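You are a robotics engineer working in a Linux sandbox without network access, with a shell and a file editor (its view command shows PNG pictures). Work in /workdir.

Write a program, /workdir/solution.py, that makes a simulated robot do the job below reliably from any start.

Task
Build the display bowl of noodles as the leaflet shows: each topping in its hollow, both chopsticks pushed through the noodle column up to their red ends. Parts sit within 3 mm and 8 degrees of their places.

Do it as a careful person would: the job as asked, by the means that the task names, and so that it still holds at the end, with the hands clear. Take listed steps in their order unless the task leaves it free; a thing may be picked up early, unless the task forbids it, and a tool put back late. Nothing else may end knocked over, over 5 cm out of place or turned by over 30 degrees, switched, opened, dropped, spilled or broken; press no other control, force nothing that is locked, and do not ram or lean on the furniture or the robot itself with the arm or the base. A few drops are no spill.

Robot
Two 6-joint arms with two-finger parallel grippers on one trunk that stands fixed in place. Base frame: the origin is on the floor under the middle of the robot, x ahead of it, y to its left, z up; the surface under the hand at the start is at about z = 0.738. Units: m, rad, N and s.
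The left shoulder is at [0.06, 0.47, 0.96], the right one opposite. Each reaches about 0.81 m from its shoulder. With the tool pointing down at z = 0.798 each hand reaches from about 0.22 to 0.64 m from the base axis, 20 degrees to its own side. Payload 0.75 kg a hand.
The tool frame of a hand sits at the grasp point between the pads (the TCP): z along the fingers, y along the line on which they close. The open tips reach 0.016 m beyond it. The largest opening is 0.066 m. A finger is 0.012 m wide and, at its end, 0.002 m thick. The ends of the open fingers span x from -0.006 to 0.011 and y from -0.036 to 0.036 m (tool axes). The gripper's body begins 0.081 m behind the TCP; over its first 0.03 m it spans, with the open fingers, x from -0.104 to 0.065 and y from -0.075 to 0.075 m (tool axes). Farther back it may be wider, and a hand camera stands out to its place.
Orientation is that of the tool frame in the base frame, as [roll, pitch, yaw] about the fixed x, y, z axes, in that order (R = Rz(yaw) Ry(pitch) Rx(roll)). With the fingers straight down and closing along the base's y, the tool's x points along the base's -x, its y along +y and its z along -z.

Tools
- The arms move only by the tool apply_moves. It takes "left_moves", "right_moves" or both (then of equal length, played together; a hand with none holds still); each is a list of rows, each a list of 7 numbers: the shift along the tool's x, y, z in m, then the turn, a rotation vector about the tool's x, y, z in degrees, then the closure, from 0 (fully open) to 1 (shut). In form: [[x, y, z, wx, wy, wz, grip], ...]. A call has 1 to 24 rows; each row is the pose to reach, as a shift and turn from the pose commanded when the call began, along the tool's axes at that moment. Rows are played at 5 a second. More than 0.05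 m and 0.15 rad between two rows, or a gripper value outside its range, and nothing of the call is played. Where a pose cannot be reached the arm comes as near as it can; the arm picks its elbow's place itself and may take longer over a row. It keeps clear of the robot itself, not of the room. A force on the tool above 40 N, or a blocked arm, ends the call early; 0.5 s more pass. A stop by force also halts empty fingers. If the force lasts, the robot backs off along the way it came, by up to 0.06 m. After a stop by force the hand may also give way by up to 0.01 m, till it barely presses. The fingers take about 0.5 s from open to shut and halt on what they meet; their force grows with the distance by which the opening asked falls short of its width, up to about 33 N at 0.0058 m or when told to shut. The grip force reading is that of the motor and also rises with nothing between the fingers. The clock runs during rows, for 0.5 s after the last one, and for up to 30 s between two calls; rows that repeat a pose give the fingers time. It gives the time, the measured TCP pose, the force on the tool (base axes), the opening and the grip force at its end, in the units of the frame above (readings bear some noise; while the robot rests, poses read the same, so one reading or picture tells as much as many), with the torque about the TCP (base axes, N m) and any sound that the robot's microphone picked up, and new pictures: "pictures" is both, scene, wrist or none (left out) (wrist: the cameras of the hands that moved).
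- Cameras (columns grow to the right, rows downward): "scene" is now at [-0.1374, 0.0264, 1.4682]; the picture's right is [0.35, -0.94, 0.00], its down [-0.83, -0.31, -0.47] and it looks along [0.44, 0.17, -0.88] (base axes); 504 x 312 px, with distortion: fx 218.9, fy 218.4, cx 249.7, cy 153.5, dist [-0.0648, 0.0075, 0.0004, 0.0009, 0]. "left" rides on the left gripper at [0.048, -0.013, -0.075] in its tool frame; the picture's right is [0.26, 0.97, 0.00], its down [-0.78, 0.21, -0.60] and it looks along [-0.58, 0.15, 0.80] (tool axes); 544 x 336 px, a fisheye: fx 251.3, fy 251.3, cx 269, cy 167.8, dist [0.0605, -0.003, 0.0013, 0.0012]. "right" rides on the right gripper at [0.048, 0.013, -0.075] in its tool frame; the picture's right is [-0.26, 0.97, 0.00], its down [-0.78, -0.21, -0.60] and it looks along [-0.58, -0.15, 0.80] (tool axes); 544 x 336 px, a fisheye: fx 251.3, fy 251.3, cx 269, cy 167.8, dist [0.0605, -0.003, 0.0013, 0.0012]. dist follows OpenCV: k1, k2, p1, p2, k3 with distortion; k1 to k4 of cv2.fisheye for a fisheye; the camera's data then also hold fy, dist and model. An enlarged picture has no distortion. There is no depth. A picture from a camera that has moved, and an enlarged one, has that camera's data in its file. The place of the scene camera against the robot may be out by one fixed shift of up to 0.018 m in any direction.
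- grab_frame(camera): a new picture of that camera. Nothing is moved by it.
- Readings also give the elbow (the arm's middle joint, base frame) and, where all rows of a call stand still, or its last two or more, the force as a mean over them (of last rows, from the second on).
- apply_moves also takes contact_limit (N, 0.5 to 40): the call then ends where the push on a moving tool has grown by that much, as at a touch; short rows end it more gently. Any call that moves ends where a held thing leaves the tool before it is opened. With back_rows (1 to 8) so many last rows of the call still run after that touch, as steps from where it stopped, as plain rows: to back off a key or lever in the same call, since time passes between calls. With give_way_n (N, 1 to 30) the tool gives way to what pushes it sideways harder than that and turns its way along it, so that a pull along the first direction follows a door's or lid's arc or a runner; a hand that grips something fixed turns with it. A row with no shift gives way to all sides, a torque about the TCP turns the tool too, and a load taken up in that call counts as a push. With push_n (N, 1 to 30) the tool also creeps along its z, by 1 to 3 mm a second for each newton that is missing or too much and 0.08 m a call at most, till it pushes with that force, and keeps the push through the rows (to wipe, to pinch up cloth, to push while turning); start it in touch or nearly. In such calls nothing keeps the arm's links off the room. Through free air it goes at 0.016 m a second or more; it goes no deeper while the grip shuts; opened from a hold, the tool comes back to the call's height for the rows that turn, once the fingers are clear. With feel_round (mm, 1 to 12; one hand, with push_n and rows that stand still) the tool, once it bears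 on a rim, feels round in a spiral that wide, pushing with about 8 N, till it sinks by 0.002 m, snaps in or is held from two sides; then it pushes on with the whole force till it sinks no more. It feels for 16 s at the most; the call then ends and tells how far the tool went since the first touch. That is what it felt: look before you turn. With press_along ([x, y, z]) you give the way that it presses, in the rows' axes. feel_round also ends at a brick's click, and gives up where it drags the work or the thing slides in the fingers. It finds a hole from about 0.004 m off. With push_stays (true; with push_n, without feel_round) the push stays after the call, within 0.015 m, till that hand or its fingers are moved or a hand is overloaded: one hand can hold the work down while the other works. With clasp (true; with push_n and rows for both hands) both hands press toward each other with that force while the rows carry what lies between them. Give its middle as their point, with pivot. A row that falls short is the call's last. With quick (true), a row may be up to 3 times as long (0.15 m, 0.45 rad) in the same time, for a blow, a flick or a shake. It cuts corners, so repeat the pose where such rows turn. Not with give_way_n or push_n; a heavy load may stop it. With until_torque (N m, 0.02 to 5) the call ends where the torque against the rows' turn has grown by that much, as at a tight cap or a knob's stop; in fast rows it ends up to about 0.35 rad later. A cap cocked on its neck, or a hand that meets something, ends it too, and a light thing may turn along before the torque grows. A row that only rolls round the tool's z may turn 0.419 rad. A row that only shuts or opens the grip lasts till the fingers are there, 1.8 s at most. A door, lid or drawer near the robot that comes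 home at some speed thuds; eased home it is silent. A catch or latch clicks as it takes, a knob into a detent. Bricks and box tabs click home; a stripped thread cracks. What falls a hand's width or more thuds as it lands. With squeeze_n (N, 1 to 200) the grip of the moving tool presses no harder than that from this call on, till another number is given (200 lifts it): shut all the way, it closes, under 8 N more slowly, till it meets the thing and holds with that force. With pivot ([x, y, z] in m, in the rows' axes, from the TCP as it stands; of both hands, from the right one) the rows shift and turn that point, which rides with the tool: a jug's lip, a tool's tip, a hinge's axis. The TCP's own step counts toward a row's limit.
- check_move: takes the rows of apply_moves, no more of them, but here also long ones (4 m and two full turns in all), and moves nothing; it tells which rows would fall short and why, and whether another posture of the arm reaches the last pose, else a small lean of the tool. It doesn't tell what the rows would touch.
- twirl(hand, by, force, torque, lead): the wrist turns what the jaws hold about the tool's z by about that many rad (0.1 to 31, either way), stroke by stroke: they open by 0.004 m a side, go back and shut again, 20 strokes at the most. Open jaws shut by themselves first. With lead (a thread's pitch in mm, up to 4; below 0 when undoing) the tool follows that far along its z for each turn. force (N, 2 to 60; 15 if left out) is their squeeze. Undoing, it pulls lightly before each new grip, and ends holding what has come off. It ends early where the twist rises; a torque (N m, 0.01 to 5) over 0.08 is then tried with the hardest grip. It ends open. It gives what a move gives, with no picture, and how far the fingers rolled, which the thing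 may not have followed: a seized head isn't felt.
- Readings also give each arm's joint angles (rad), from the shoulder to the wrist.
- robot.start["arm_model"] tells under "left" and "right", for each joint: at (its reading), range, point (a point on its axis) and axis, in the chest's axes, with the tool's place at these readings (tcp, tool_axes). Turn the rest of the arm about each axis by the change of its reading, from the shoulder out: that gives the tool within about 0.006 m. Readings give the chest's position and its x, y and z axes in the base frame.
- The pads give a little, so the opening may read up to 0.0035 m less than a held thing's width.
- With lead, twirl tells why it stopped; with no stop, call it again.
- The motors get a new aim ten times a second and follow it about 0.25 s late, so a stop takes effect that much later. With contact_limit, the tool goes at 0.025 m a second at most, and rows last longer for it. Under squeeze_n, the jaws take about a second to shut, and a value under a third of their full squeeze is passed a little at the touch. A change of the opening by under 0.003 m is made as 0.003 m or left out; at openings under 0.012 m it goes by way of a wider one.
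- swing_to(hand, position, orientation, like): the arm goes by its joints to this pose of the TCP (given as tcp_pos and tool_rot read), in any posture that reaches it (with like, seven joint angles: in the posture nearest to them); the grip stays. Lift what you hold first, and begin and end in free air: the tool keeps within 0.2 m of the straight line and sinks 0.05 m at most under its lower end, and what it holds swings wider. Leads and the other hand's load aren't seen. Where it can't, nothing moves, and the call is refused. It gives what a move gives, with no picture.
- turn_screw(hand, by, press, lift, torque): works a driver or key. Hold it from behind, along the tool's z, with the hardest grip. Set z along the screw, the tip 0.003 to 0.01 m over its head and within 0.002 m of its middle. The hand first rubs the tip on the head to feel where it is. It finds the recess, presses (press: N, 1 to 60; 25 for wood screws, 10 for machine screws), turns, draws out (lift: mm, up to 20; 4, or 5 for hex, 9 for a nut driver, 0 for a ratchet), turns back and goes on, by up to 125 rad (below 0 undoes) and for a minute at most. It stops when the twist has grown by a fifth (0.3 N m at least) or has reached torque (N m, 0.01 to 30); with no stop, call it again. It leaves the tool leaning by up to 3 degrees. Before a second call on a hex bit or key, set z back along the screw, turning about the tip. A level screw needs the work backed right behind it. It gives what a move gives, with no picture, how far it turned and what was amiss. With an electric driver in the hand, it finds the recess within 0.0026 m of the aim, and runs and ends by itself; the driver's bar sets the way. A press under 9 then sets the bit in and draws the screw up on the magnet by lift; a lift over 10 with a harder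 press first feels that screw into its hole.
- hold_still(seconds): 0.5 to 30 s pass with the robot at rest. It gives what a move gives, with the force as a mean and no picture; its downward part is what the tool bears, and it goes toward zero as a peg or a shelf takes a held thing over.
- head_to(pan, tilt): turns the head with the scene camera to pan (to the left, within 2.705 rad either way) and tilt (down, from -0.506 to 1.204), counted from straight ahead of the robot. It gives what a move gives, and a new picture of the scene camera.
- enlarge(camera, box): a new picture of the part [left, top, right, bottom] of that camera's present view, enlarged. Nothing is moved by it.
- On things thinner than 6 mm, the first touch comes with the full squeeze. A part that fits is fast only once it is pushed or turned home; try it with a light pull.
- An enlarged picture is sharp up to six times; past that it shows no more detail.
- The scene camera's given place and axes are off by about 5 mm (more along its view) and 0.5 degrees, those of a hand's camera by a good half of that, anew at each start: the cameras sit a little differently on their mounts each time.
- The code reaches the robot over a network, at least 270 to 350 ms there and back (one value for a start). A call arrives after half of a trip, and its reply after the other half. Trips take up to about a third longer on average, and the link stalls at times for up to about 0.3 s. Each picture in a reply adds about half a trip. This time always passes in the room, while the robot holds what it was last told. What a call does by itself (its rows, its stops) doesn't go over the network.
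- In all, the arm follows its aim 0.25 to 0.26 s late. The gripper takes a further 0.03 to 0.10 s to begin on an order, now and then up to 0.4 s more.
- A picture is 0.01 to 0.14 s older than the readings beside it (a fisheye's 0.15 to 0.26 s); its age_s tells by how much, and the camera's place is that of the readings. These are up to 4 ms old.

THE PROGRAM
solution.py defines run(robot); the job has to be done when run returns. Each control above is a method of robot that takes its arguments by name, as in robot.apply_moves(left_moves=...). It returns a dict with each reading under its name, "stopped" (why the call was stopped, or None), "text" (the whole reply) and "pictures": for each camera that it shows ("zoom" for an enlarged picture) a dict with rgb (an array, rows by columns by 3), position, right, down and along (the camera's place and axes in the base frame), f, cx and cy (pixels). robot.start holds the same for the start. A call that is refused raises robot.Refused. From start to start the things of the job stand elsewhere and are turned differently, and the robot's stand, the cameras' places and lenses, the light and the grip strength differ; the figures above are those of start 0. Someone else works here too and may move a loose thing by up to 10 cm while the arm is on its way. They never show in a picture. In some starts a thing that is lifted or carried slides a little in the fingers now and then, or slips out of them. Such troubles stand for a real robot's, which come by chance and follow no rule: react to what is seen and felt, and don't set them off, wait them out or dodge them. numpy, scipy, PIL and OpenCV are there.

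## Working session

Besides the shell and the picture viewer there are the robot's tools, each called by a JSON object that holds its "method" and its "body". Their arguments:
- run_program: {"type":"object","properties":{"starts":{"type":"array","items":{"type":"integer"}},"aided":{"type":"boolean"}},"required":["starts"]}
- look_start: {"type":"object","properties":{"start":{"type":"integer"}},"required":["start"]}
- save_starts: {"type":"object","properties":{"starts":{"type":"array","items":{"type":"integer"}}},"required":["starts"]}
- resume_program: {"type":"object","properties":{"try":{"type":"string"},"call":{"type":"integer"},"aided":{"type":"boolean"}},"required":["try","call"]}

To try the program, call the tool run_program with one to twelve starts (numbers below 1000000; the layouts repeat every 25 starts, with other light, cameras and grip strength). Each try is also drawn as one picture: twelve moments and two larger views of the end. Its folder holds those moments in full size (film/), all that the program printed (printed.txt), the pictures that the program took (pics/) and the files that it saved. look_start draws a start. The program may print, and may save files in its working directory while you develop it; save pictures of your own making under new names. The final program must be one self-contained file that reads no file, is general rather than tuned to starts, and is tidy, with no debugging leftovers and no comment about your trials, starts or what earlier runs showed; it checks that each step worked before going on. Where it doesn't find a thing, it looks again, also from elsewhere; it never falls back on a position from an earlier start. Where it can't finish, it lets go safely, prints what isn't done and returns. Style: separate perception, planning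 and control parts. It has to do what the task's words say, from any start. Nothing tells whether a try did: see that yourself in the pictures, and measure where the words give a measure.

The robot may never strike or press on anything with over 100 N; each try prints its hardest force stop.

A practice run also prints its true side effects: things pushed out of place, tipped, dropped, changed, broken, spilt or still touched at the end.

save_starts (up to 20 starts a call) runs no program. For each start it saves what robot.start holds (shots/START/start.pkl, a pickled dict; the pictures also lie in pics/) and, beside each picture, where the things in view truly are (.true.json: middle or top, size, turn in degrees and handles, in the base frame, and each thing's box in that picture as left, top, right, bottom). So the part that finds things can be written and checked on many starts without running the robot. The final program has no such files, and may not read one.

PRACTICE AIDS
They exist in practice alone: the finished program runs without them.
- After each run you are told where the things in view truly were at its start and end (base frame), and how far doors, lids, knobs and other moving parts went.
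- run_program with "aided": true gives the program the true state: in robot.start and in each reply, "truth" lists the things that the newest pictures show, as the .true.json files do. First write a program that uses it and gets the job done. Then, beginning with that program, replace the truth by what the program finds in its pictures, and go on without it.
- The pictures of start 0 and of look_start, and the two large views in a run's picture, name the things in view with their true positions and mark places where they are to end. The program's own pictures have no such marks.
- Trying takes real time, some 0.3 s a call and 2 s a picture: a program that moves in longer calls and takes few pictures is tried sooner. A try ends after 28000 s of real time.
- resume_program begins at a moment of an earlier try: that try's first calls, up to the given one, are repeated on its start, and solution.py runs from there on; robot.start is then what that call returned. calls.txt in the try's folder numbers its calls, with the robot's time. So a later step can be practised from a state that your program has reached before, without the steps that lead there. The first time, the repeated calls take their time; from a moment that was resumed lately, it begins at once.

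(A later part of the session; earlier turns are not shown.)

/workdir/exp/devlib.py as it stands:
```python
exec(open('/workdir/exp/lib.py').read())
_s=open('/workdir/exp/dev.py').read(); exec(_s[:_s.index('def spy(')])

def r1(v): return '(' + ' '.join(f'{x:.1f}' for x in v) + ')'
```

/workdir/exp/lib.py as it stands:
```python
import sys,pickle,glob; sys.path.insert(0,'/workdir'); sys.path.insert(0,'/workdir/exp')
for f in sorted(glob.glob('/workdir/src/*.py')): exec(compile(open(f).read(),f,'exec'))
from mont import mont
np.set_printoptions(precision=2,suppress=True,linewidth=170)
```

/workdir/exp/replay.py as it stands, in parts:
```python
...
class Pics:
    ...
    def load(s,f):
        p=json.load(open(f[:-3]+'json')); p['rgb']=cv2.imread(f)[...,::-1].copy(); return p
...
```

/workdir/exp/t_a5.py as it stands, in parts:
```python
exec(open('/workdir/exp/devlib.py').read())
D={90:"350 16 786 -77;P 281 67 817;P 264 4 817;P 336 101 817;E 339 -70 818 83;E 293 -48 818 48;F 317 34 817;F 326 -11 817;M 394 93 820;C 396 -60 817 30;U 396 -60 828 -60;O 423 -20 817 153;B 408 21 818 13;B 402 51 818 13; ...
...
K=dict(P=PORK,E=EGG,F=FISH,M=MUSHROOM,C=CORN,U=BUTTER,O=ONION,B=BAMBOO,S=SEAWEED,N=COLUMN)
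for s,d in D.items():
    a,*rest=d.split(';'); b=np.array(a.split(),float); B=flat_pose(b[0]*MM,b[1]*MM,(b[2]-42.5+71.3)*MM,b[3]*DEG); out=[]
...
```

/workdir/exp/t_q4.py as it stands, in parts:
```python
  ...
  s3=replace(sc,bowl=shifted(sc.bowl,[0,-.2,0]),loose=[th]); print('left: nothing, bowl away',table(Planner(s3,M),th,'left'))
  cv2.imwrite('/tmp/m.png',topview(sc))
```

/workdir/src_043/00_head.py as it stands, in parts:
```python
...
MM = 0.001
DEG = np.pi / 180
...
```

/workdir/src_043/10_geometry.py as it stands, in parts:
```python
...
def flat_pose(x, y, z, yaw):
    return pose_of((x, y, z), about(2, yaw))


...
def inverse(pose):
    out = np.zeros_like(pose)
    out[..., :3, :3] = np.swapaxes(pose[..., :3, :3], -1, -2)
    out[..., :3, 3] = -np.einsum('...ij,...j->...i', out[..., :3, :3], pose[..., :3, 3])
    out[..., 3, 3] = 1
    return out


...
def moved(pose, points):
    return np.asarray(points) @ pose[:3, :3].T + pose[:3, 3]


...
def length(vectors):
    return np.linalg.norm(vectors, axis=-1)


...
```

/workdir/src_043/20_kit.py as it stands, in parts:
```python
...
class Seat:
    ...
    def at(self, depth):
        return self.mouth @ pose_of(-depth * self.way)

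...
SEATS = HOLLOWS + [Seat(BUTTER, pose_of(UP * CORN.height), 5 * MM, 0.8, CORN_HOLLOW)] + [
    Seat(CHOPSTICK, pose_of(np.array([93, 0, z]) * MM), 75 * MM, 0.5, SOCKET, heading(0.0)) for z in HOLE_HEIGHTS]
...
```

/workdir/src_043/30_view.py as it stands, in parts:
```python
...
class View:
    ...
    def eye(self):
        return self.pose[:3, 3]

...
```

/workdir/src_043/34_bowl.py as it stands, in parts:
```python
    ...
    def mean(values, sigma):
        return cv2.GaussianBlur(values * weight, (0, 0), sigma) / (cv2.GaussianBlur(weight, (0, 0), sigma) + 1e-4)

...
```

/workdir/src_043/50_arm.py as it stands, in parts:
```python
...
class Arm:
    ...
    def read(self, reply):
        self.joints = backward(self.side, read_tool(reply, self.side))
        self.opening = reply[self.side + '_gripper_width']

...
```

View /tmp/ends.png

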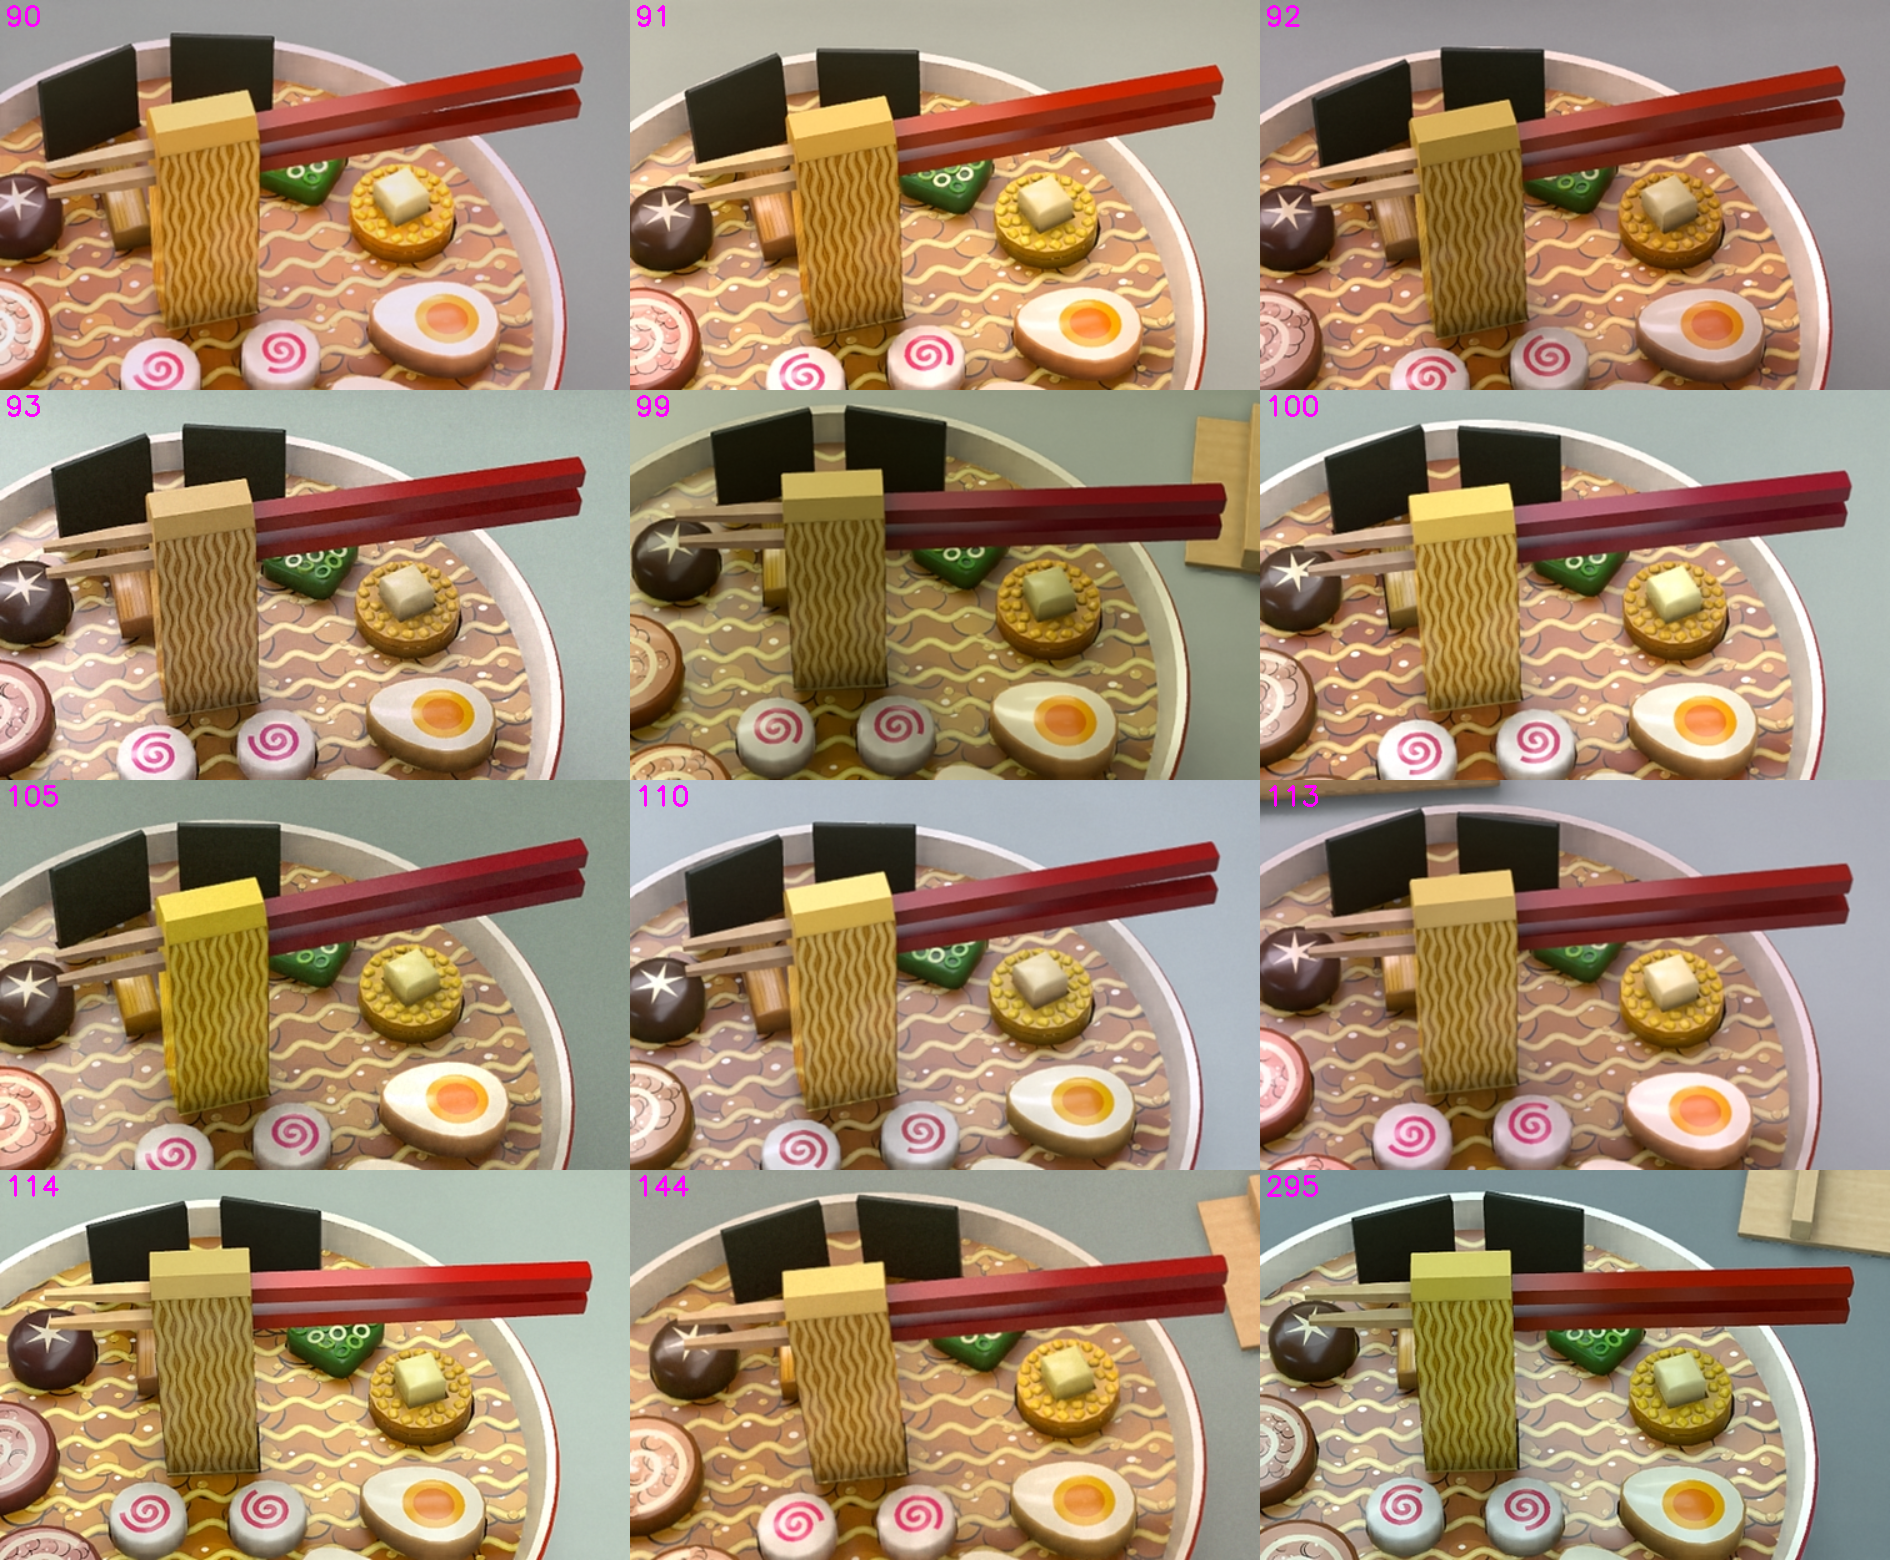

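View /tmp/bam.png

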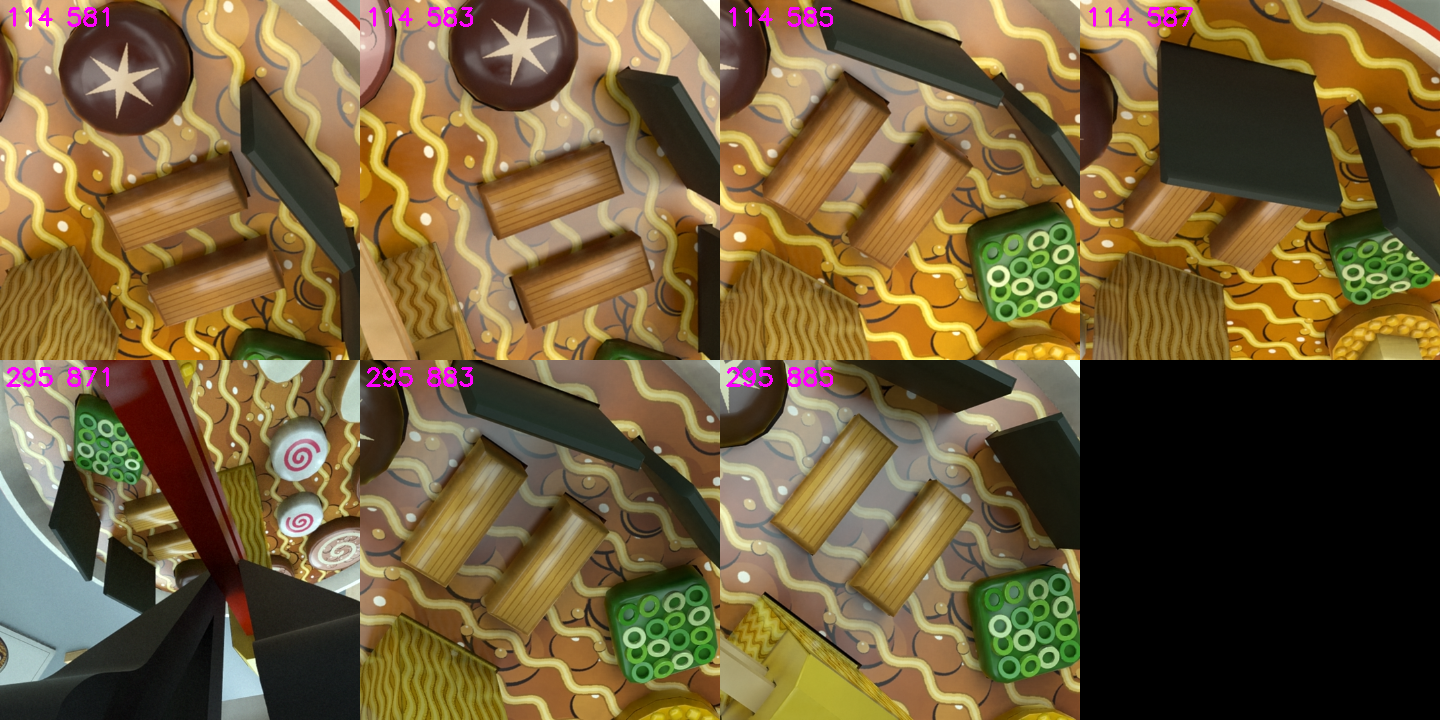

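```bash
cd /workdir && cat > exp/t_a6.py <<'E'
exec(open('/workdir/exp/devlib.py').read())
A={}
for f in ('t_a4','t_a5'):
    s=open(f'/workdir/exp/{f}.py').read(); exec(s[s.index('D={'):s.index('for s,d in')]); A.update(D)
per={}
for s,d in A.items():
    a,*rest=d.split(';'); b=np.array(a.split(),float); B=flat_pose(b[0]*MM,b[1]*MM,0,b[3]*DEG); at={}
    for r in rest:
        c,*v=r.split(); k=K[c]; v=np.array(v,float); at[c]=v[:2]
        p=moved(inverse(B),np.r_[v[:2],0]*MM)[:2]/MM
        es={i:p-((x.host.home if x.host else np.eye(4))@x.home)[:2,3]/MM for i,x in enumerate(SEATS) if x.kind is k}
        i=min(es,key=lambda i:length(es[i])); per.setdefault((i,k.name),[]).append(es[i])
        if s==295: print('295',k.name,r1(es[i]),'%.1f'%length(es[i]))
    per.setdefault((99,'butter from its hollow in the corn'),[]).append(at['U']-at['C'])
for k,v in sorted(per.items()): print(k,len(v),'mean',r1(np.mean(v,0)),'worst %.1f'%length(np.array(v)).max())
E
python3 exp/t_a6.py; ls shots/0; python3 - <<'E'
import json,glob
f=sorted(glob.glob('/workdir/shots/0/pics/*scene*.true.json'))[0]
d=json.load(open(f)); L=d if isinstance(d,list) else d.get('things',d)
for t in L:
    if 'butter' in json.dumps(t) or 'corn' in json.dumps(t): print(json.dumps(t)[:400])
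E
```

```text
295 pork slice (0.0 0.5) 0.5
295 pork slice (-0.6 1.2) 1.4
295 pork slice (-0.7 0.1) 0.7
295 egg half (-0.9 1.2) 1.5
295 egg half (-0.5 1.3) 1.4
295 fish cake (0.0 1.6) 1.6
295 fish cake (-0.8 1.2) 1.4
295 mushroom (-0.5 -0.7) 0.9
295 sweetcorn (-1.6 1.2) 1.9
295 butter cube (-2.5 2.2) 3.3
295 spring onion (-1.1 -0.0) 1.1
295 bamboo shoot (-0.9 -0.4) 1.0
295 seaweed sheet (-0.1 -1.6) 1.6
295 seaweed sheet (-1.2 -0.5) 1.3
295 noodle column (-0.7 0.1) 0.7
(0, 'fish cake') 24 mean (0.3 0.3) worst 1.5
(1, 'fish cake') 24 mean (0.0 0.4) worst 1.6
(2, 'bamboo shoot') 24 mean (-0.2 -0.1) worst 1.5
(3, 'bamboo shoot') 19 mean (-0.4 0.0) worst 1.2
(4, 'egg half') 24 mean (-0.2 0.3) worst 1.9
(5, 'egg half') 24 mean (-0.2 0.4) worst 2.1
(6, 'pork slice') 24 mean (0.5 0.1) worst 1.8
(7, 'pork slice') 24 mean (0.7 0.4) worst 1.9
(8, 'pork slice') 24 mean (0.4 0.5) worst 2.2
(9, 'sweetcorn') 24 mean (-1.1 0.8) worst 2.6
(10, 'spring onion') 24 mean (-0.5 -0.1) worst 1.4
(11, 'mushroom') 24 mean (0.6 -0.3) worst 1.8
(12, 'seaweed sheet') 24 mean (-0.2 -0.6) worst 2.5
(13, 'seaweed sheet') 24 mean (0.4 -0.5) worst 2.4
(14, 'noodle column') 5 mean (-0.3 0.2) worst 0.7
(15, 'butter cube') 24 mean (-1.4 1.0) worst 3.3
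(99, 'butter from its hollow in the corn') 24 mean (0.2 0.4) worst 1.4
pics
start.pkl
{"name": "plastic sweetcorn heap", "centre": [0.241, -0.057, 0.746], "size": [0.041, 0.041, 0.016], "yaw": 156.0, "tilt": 0, "foot_top_z": [0.738, 0.754], "box": [305, 157, 317, 169]}
{"name": "plastic butter cube", "centre": [0.213, -0.284, 0.746], "size": [0.016, 0.016, 0.016], "yaw": 86.0, "tilt": 0, "foot_top_z": [0.738, 0.754]}
```

```bash
cd /workdir && cmp solution.py final_043.py && echo same && python3 - <<'E'
import glob,cv2,numpy as np
rows=[]
for s in (93,144,105):
    fs=sorted(glob.glob(f'runs/044_start{s}/film/*.png'))
    print(s,[f.split('/')[-1] for f in fs])
    pick=fs[:4] if s!=105 else [fs[0],fs[4],fs[6],fs[7]]
    ims=[]
    for f in pick:
        im=cv2.imread(f); h,w=im.shape[:2]; im=cv2.resize(im[int(h*.25):int(h*.85),int(w*.2):int(w*.8)],(450,280)); cv2.putText(im,f'{s} '+f.split('_')[-1][:-4],(5,22),0,0.7,(255,0,255),2); ims.append(im)
    rows.append(np.hstack(ims))
cv2.imwrite('/tmp/m.png',np.vstack(rows))
E
```

```text
same
93 ['00_0s.png', '01_60s.png', '02_107s.png', '03_172s.png', '04_263s.png', '05_374s.png', '06_520s.png', '07_678s.png', '08_837s.png', '09_1035s.png', '10_1253s.png', '11_1447s.png']
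144 ['00_0s.png', '01_57s.png', '02_106s.png', '03_154s.png', '04_212s.png', '05_472s.png', '06_632s.png', '07_901s.png', '08_1055s.png', '09_1235s.png', '10_1487s.png', '11_1606s.png']
105 ['00_0s.png', '01_65s.png', '02_104s.png', '03_176s.png', '04_372s.png', '05_709s.png', '06_1021s.png', '07_1286s.png', '08_1586s.png', '09_1890s.png', '10_2101s.png', '11_2399s.png']
```

View /tmp/m.png

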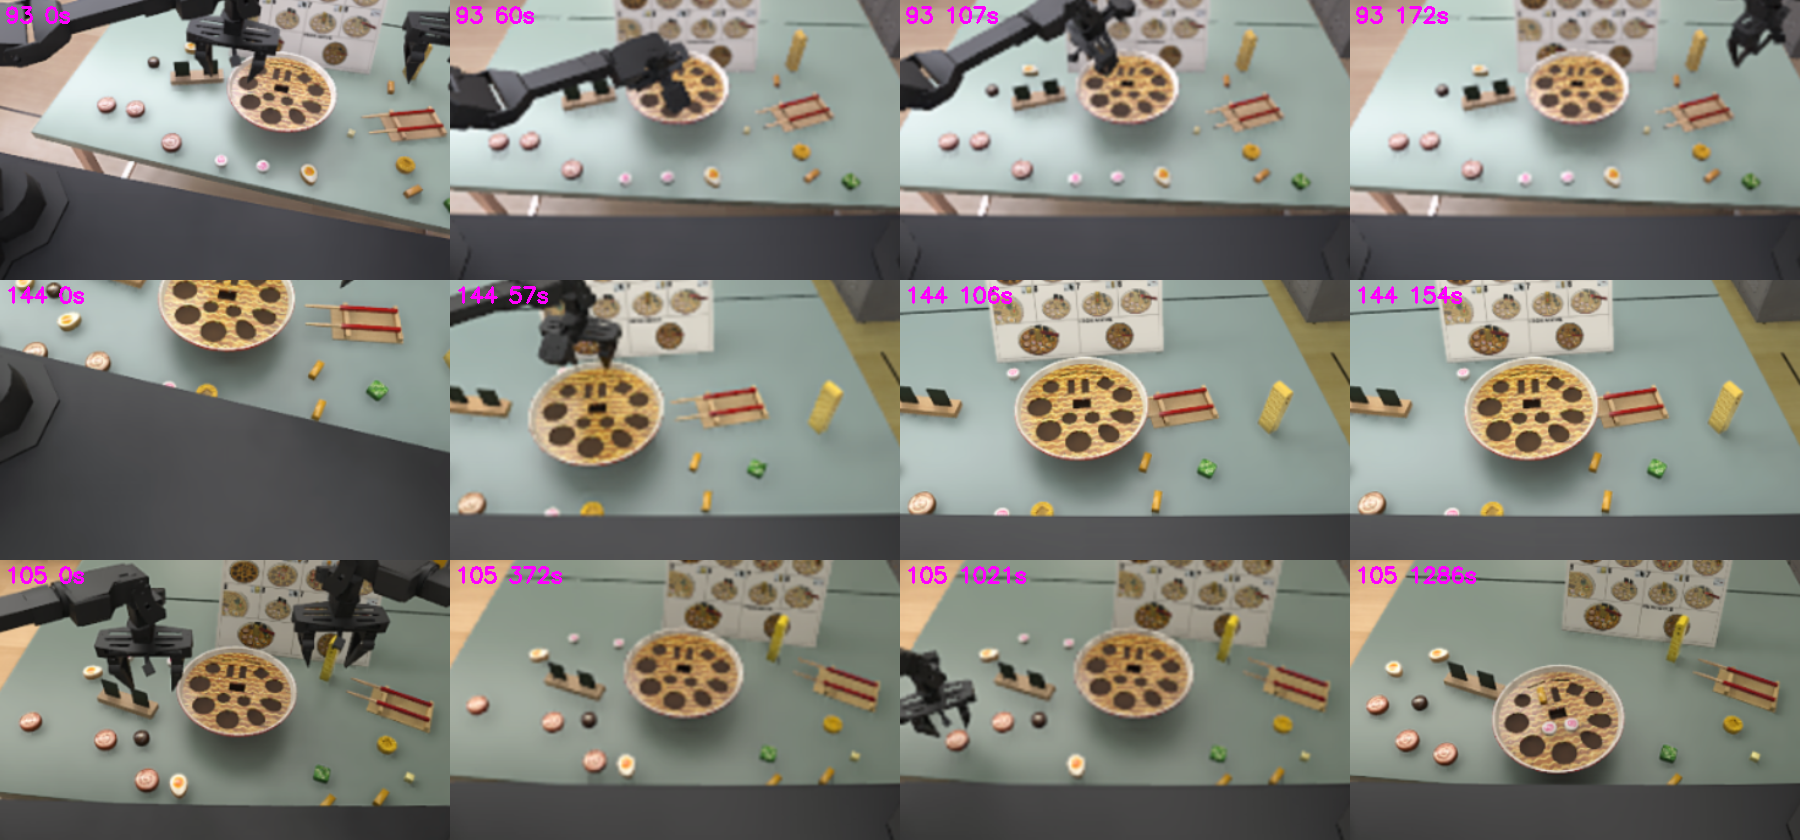

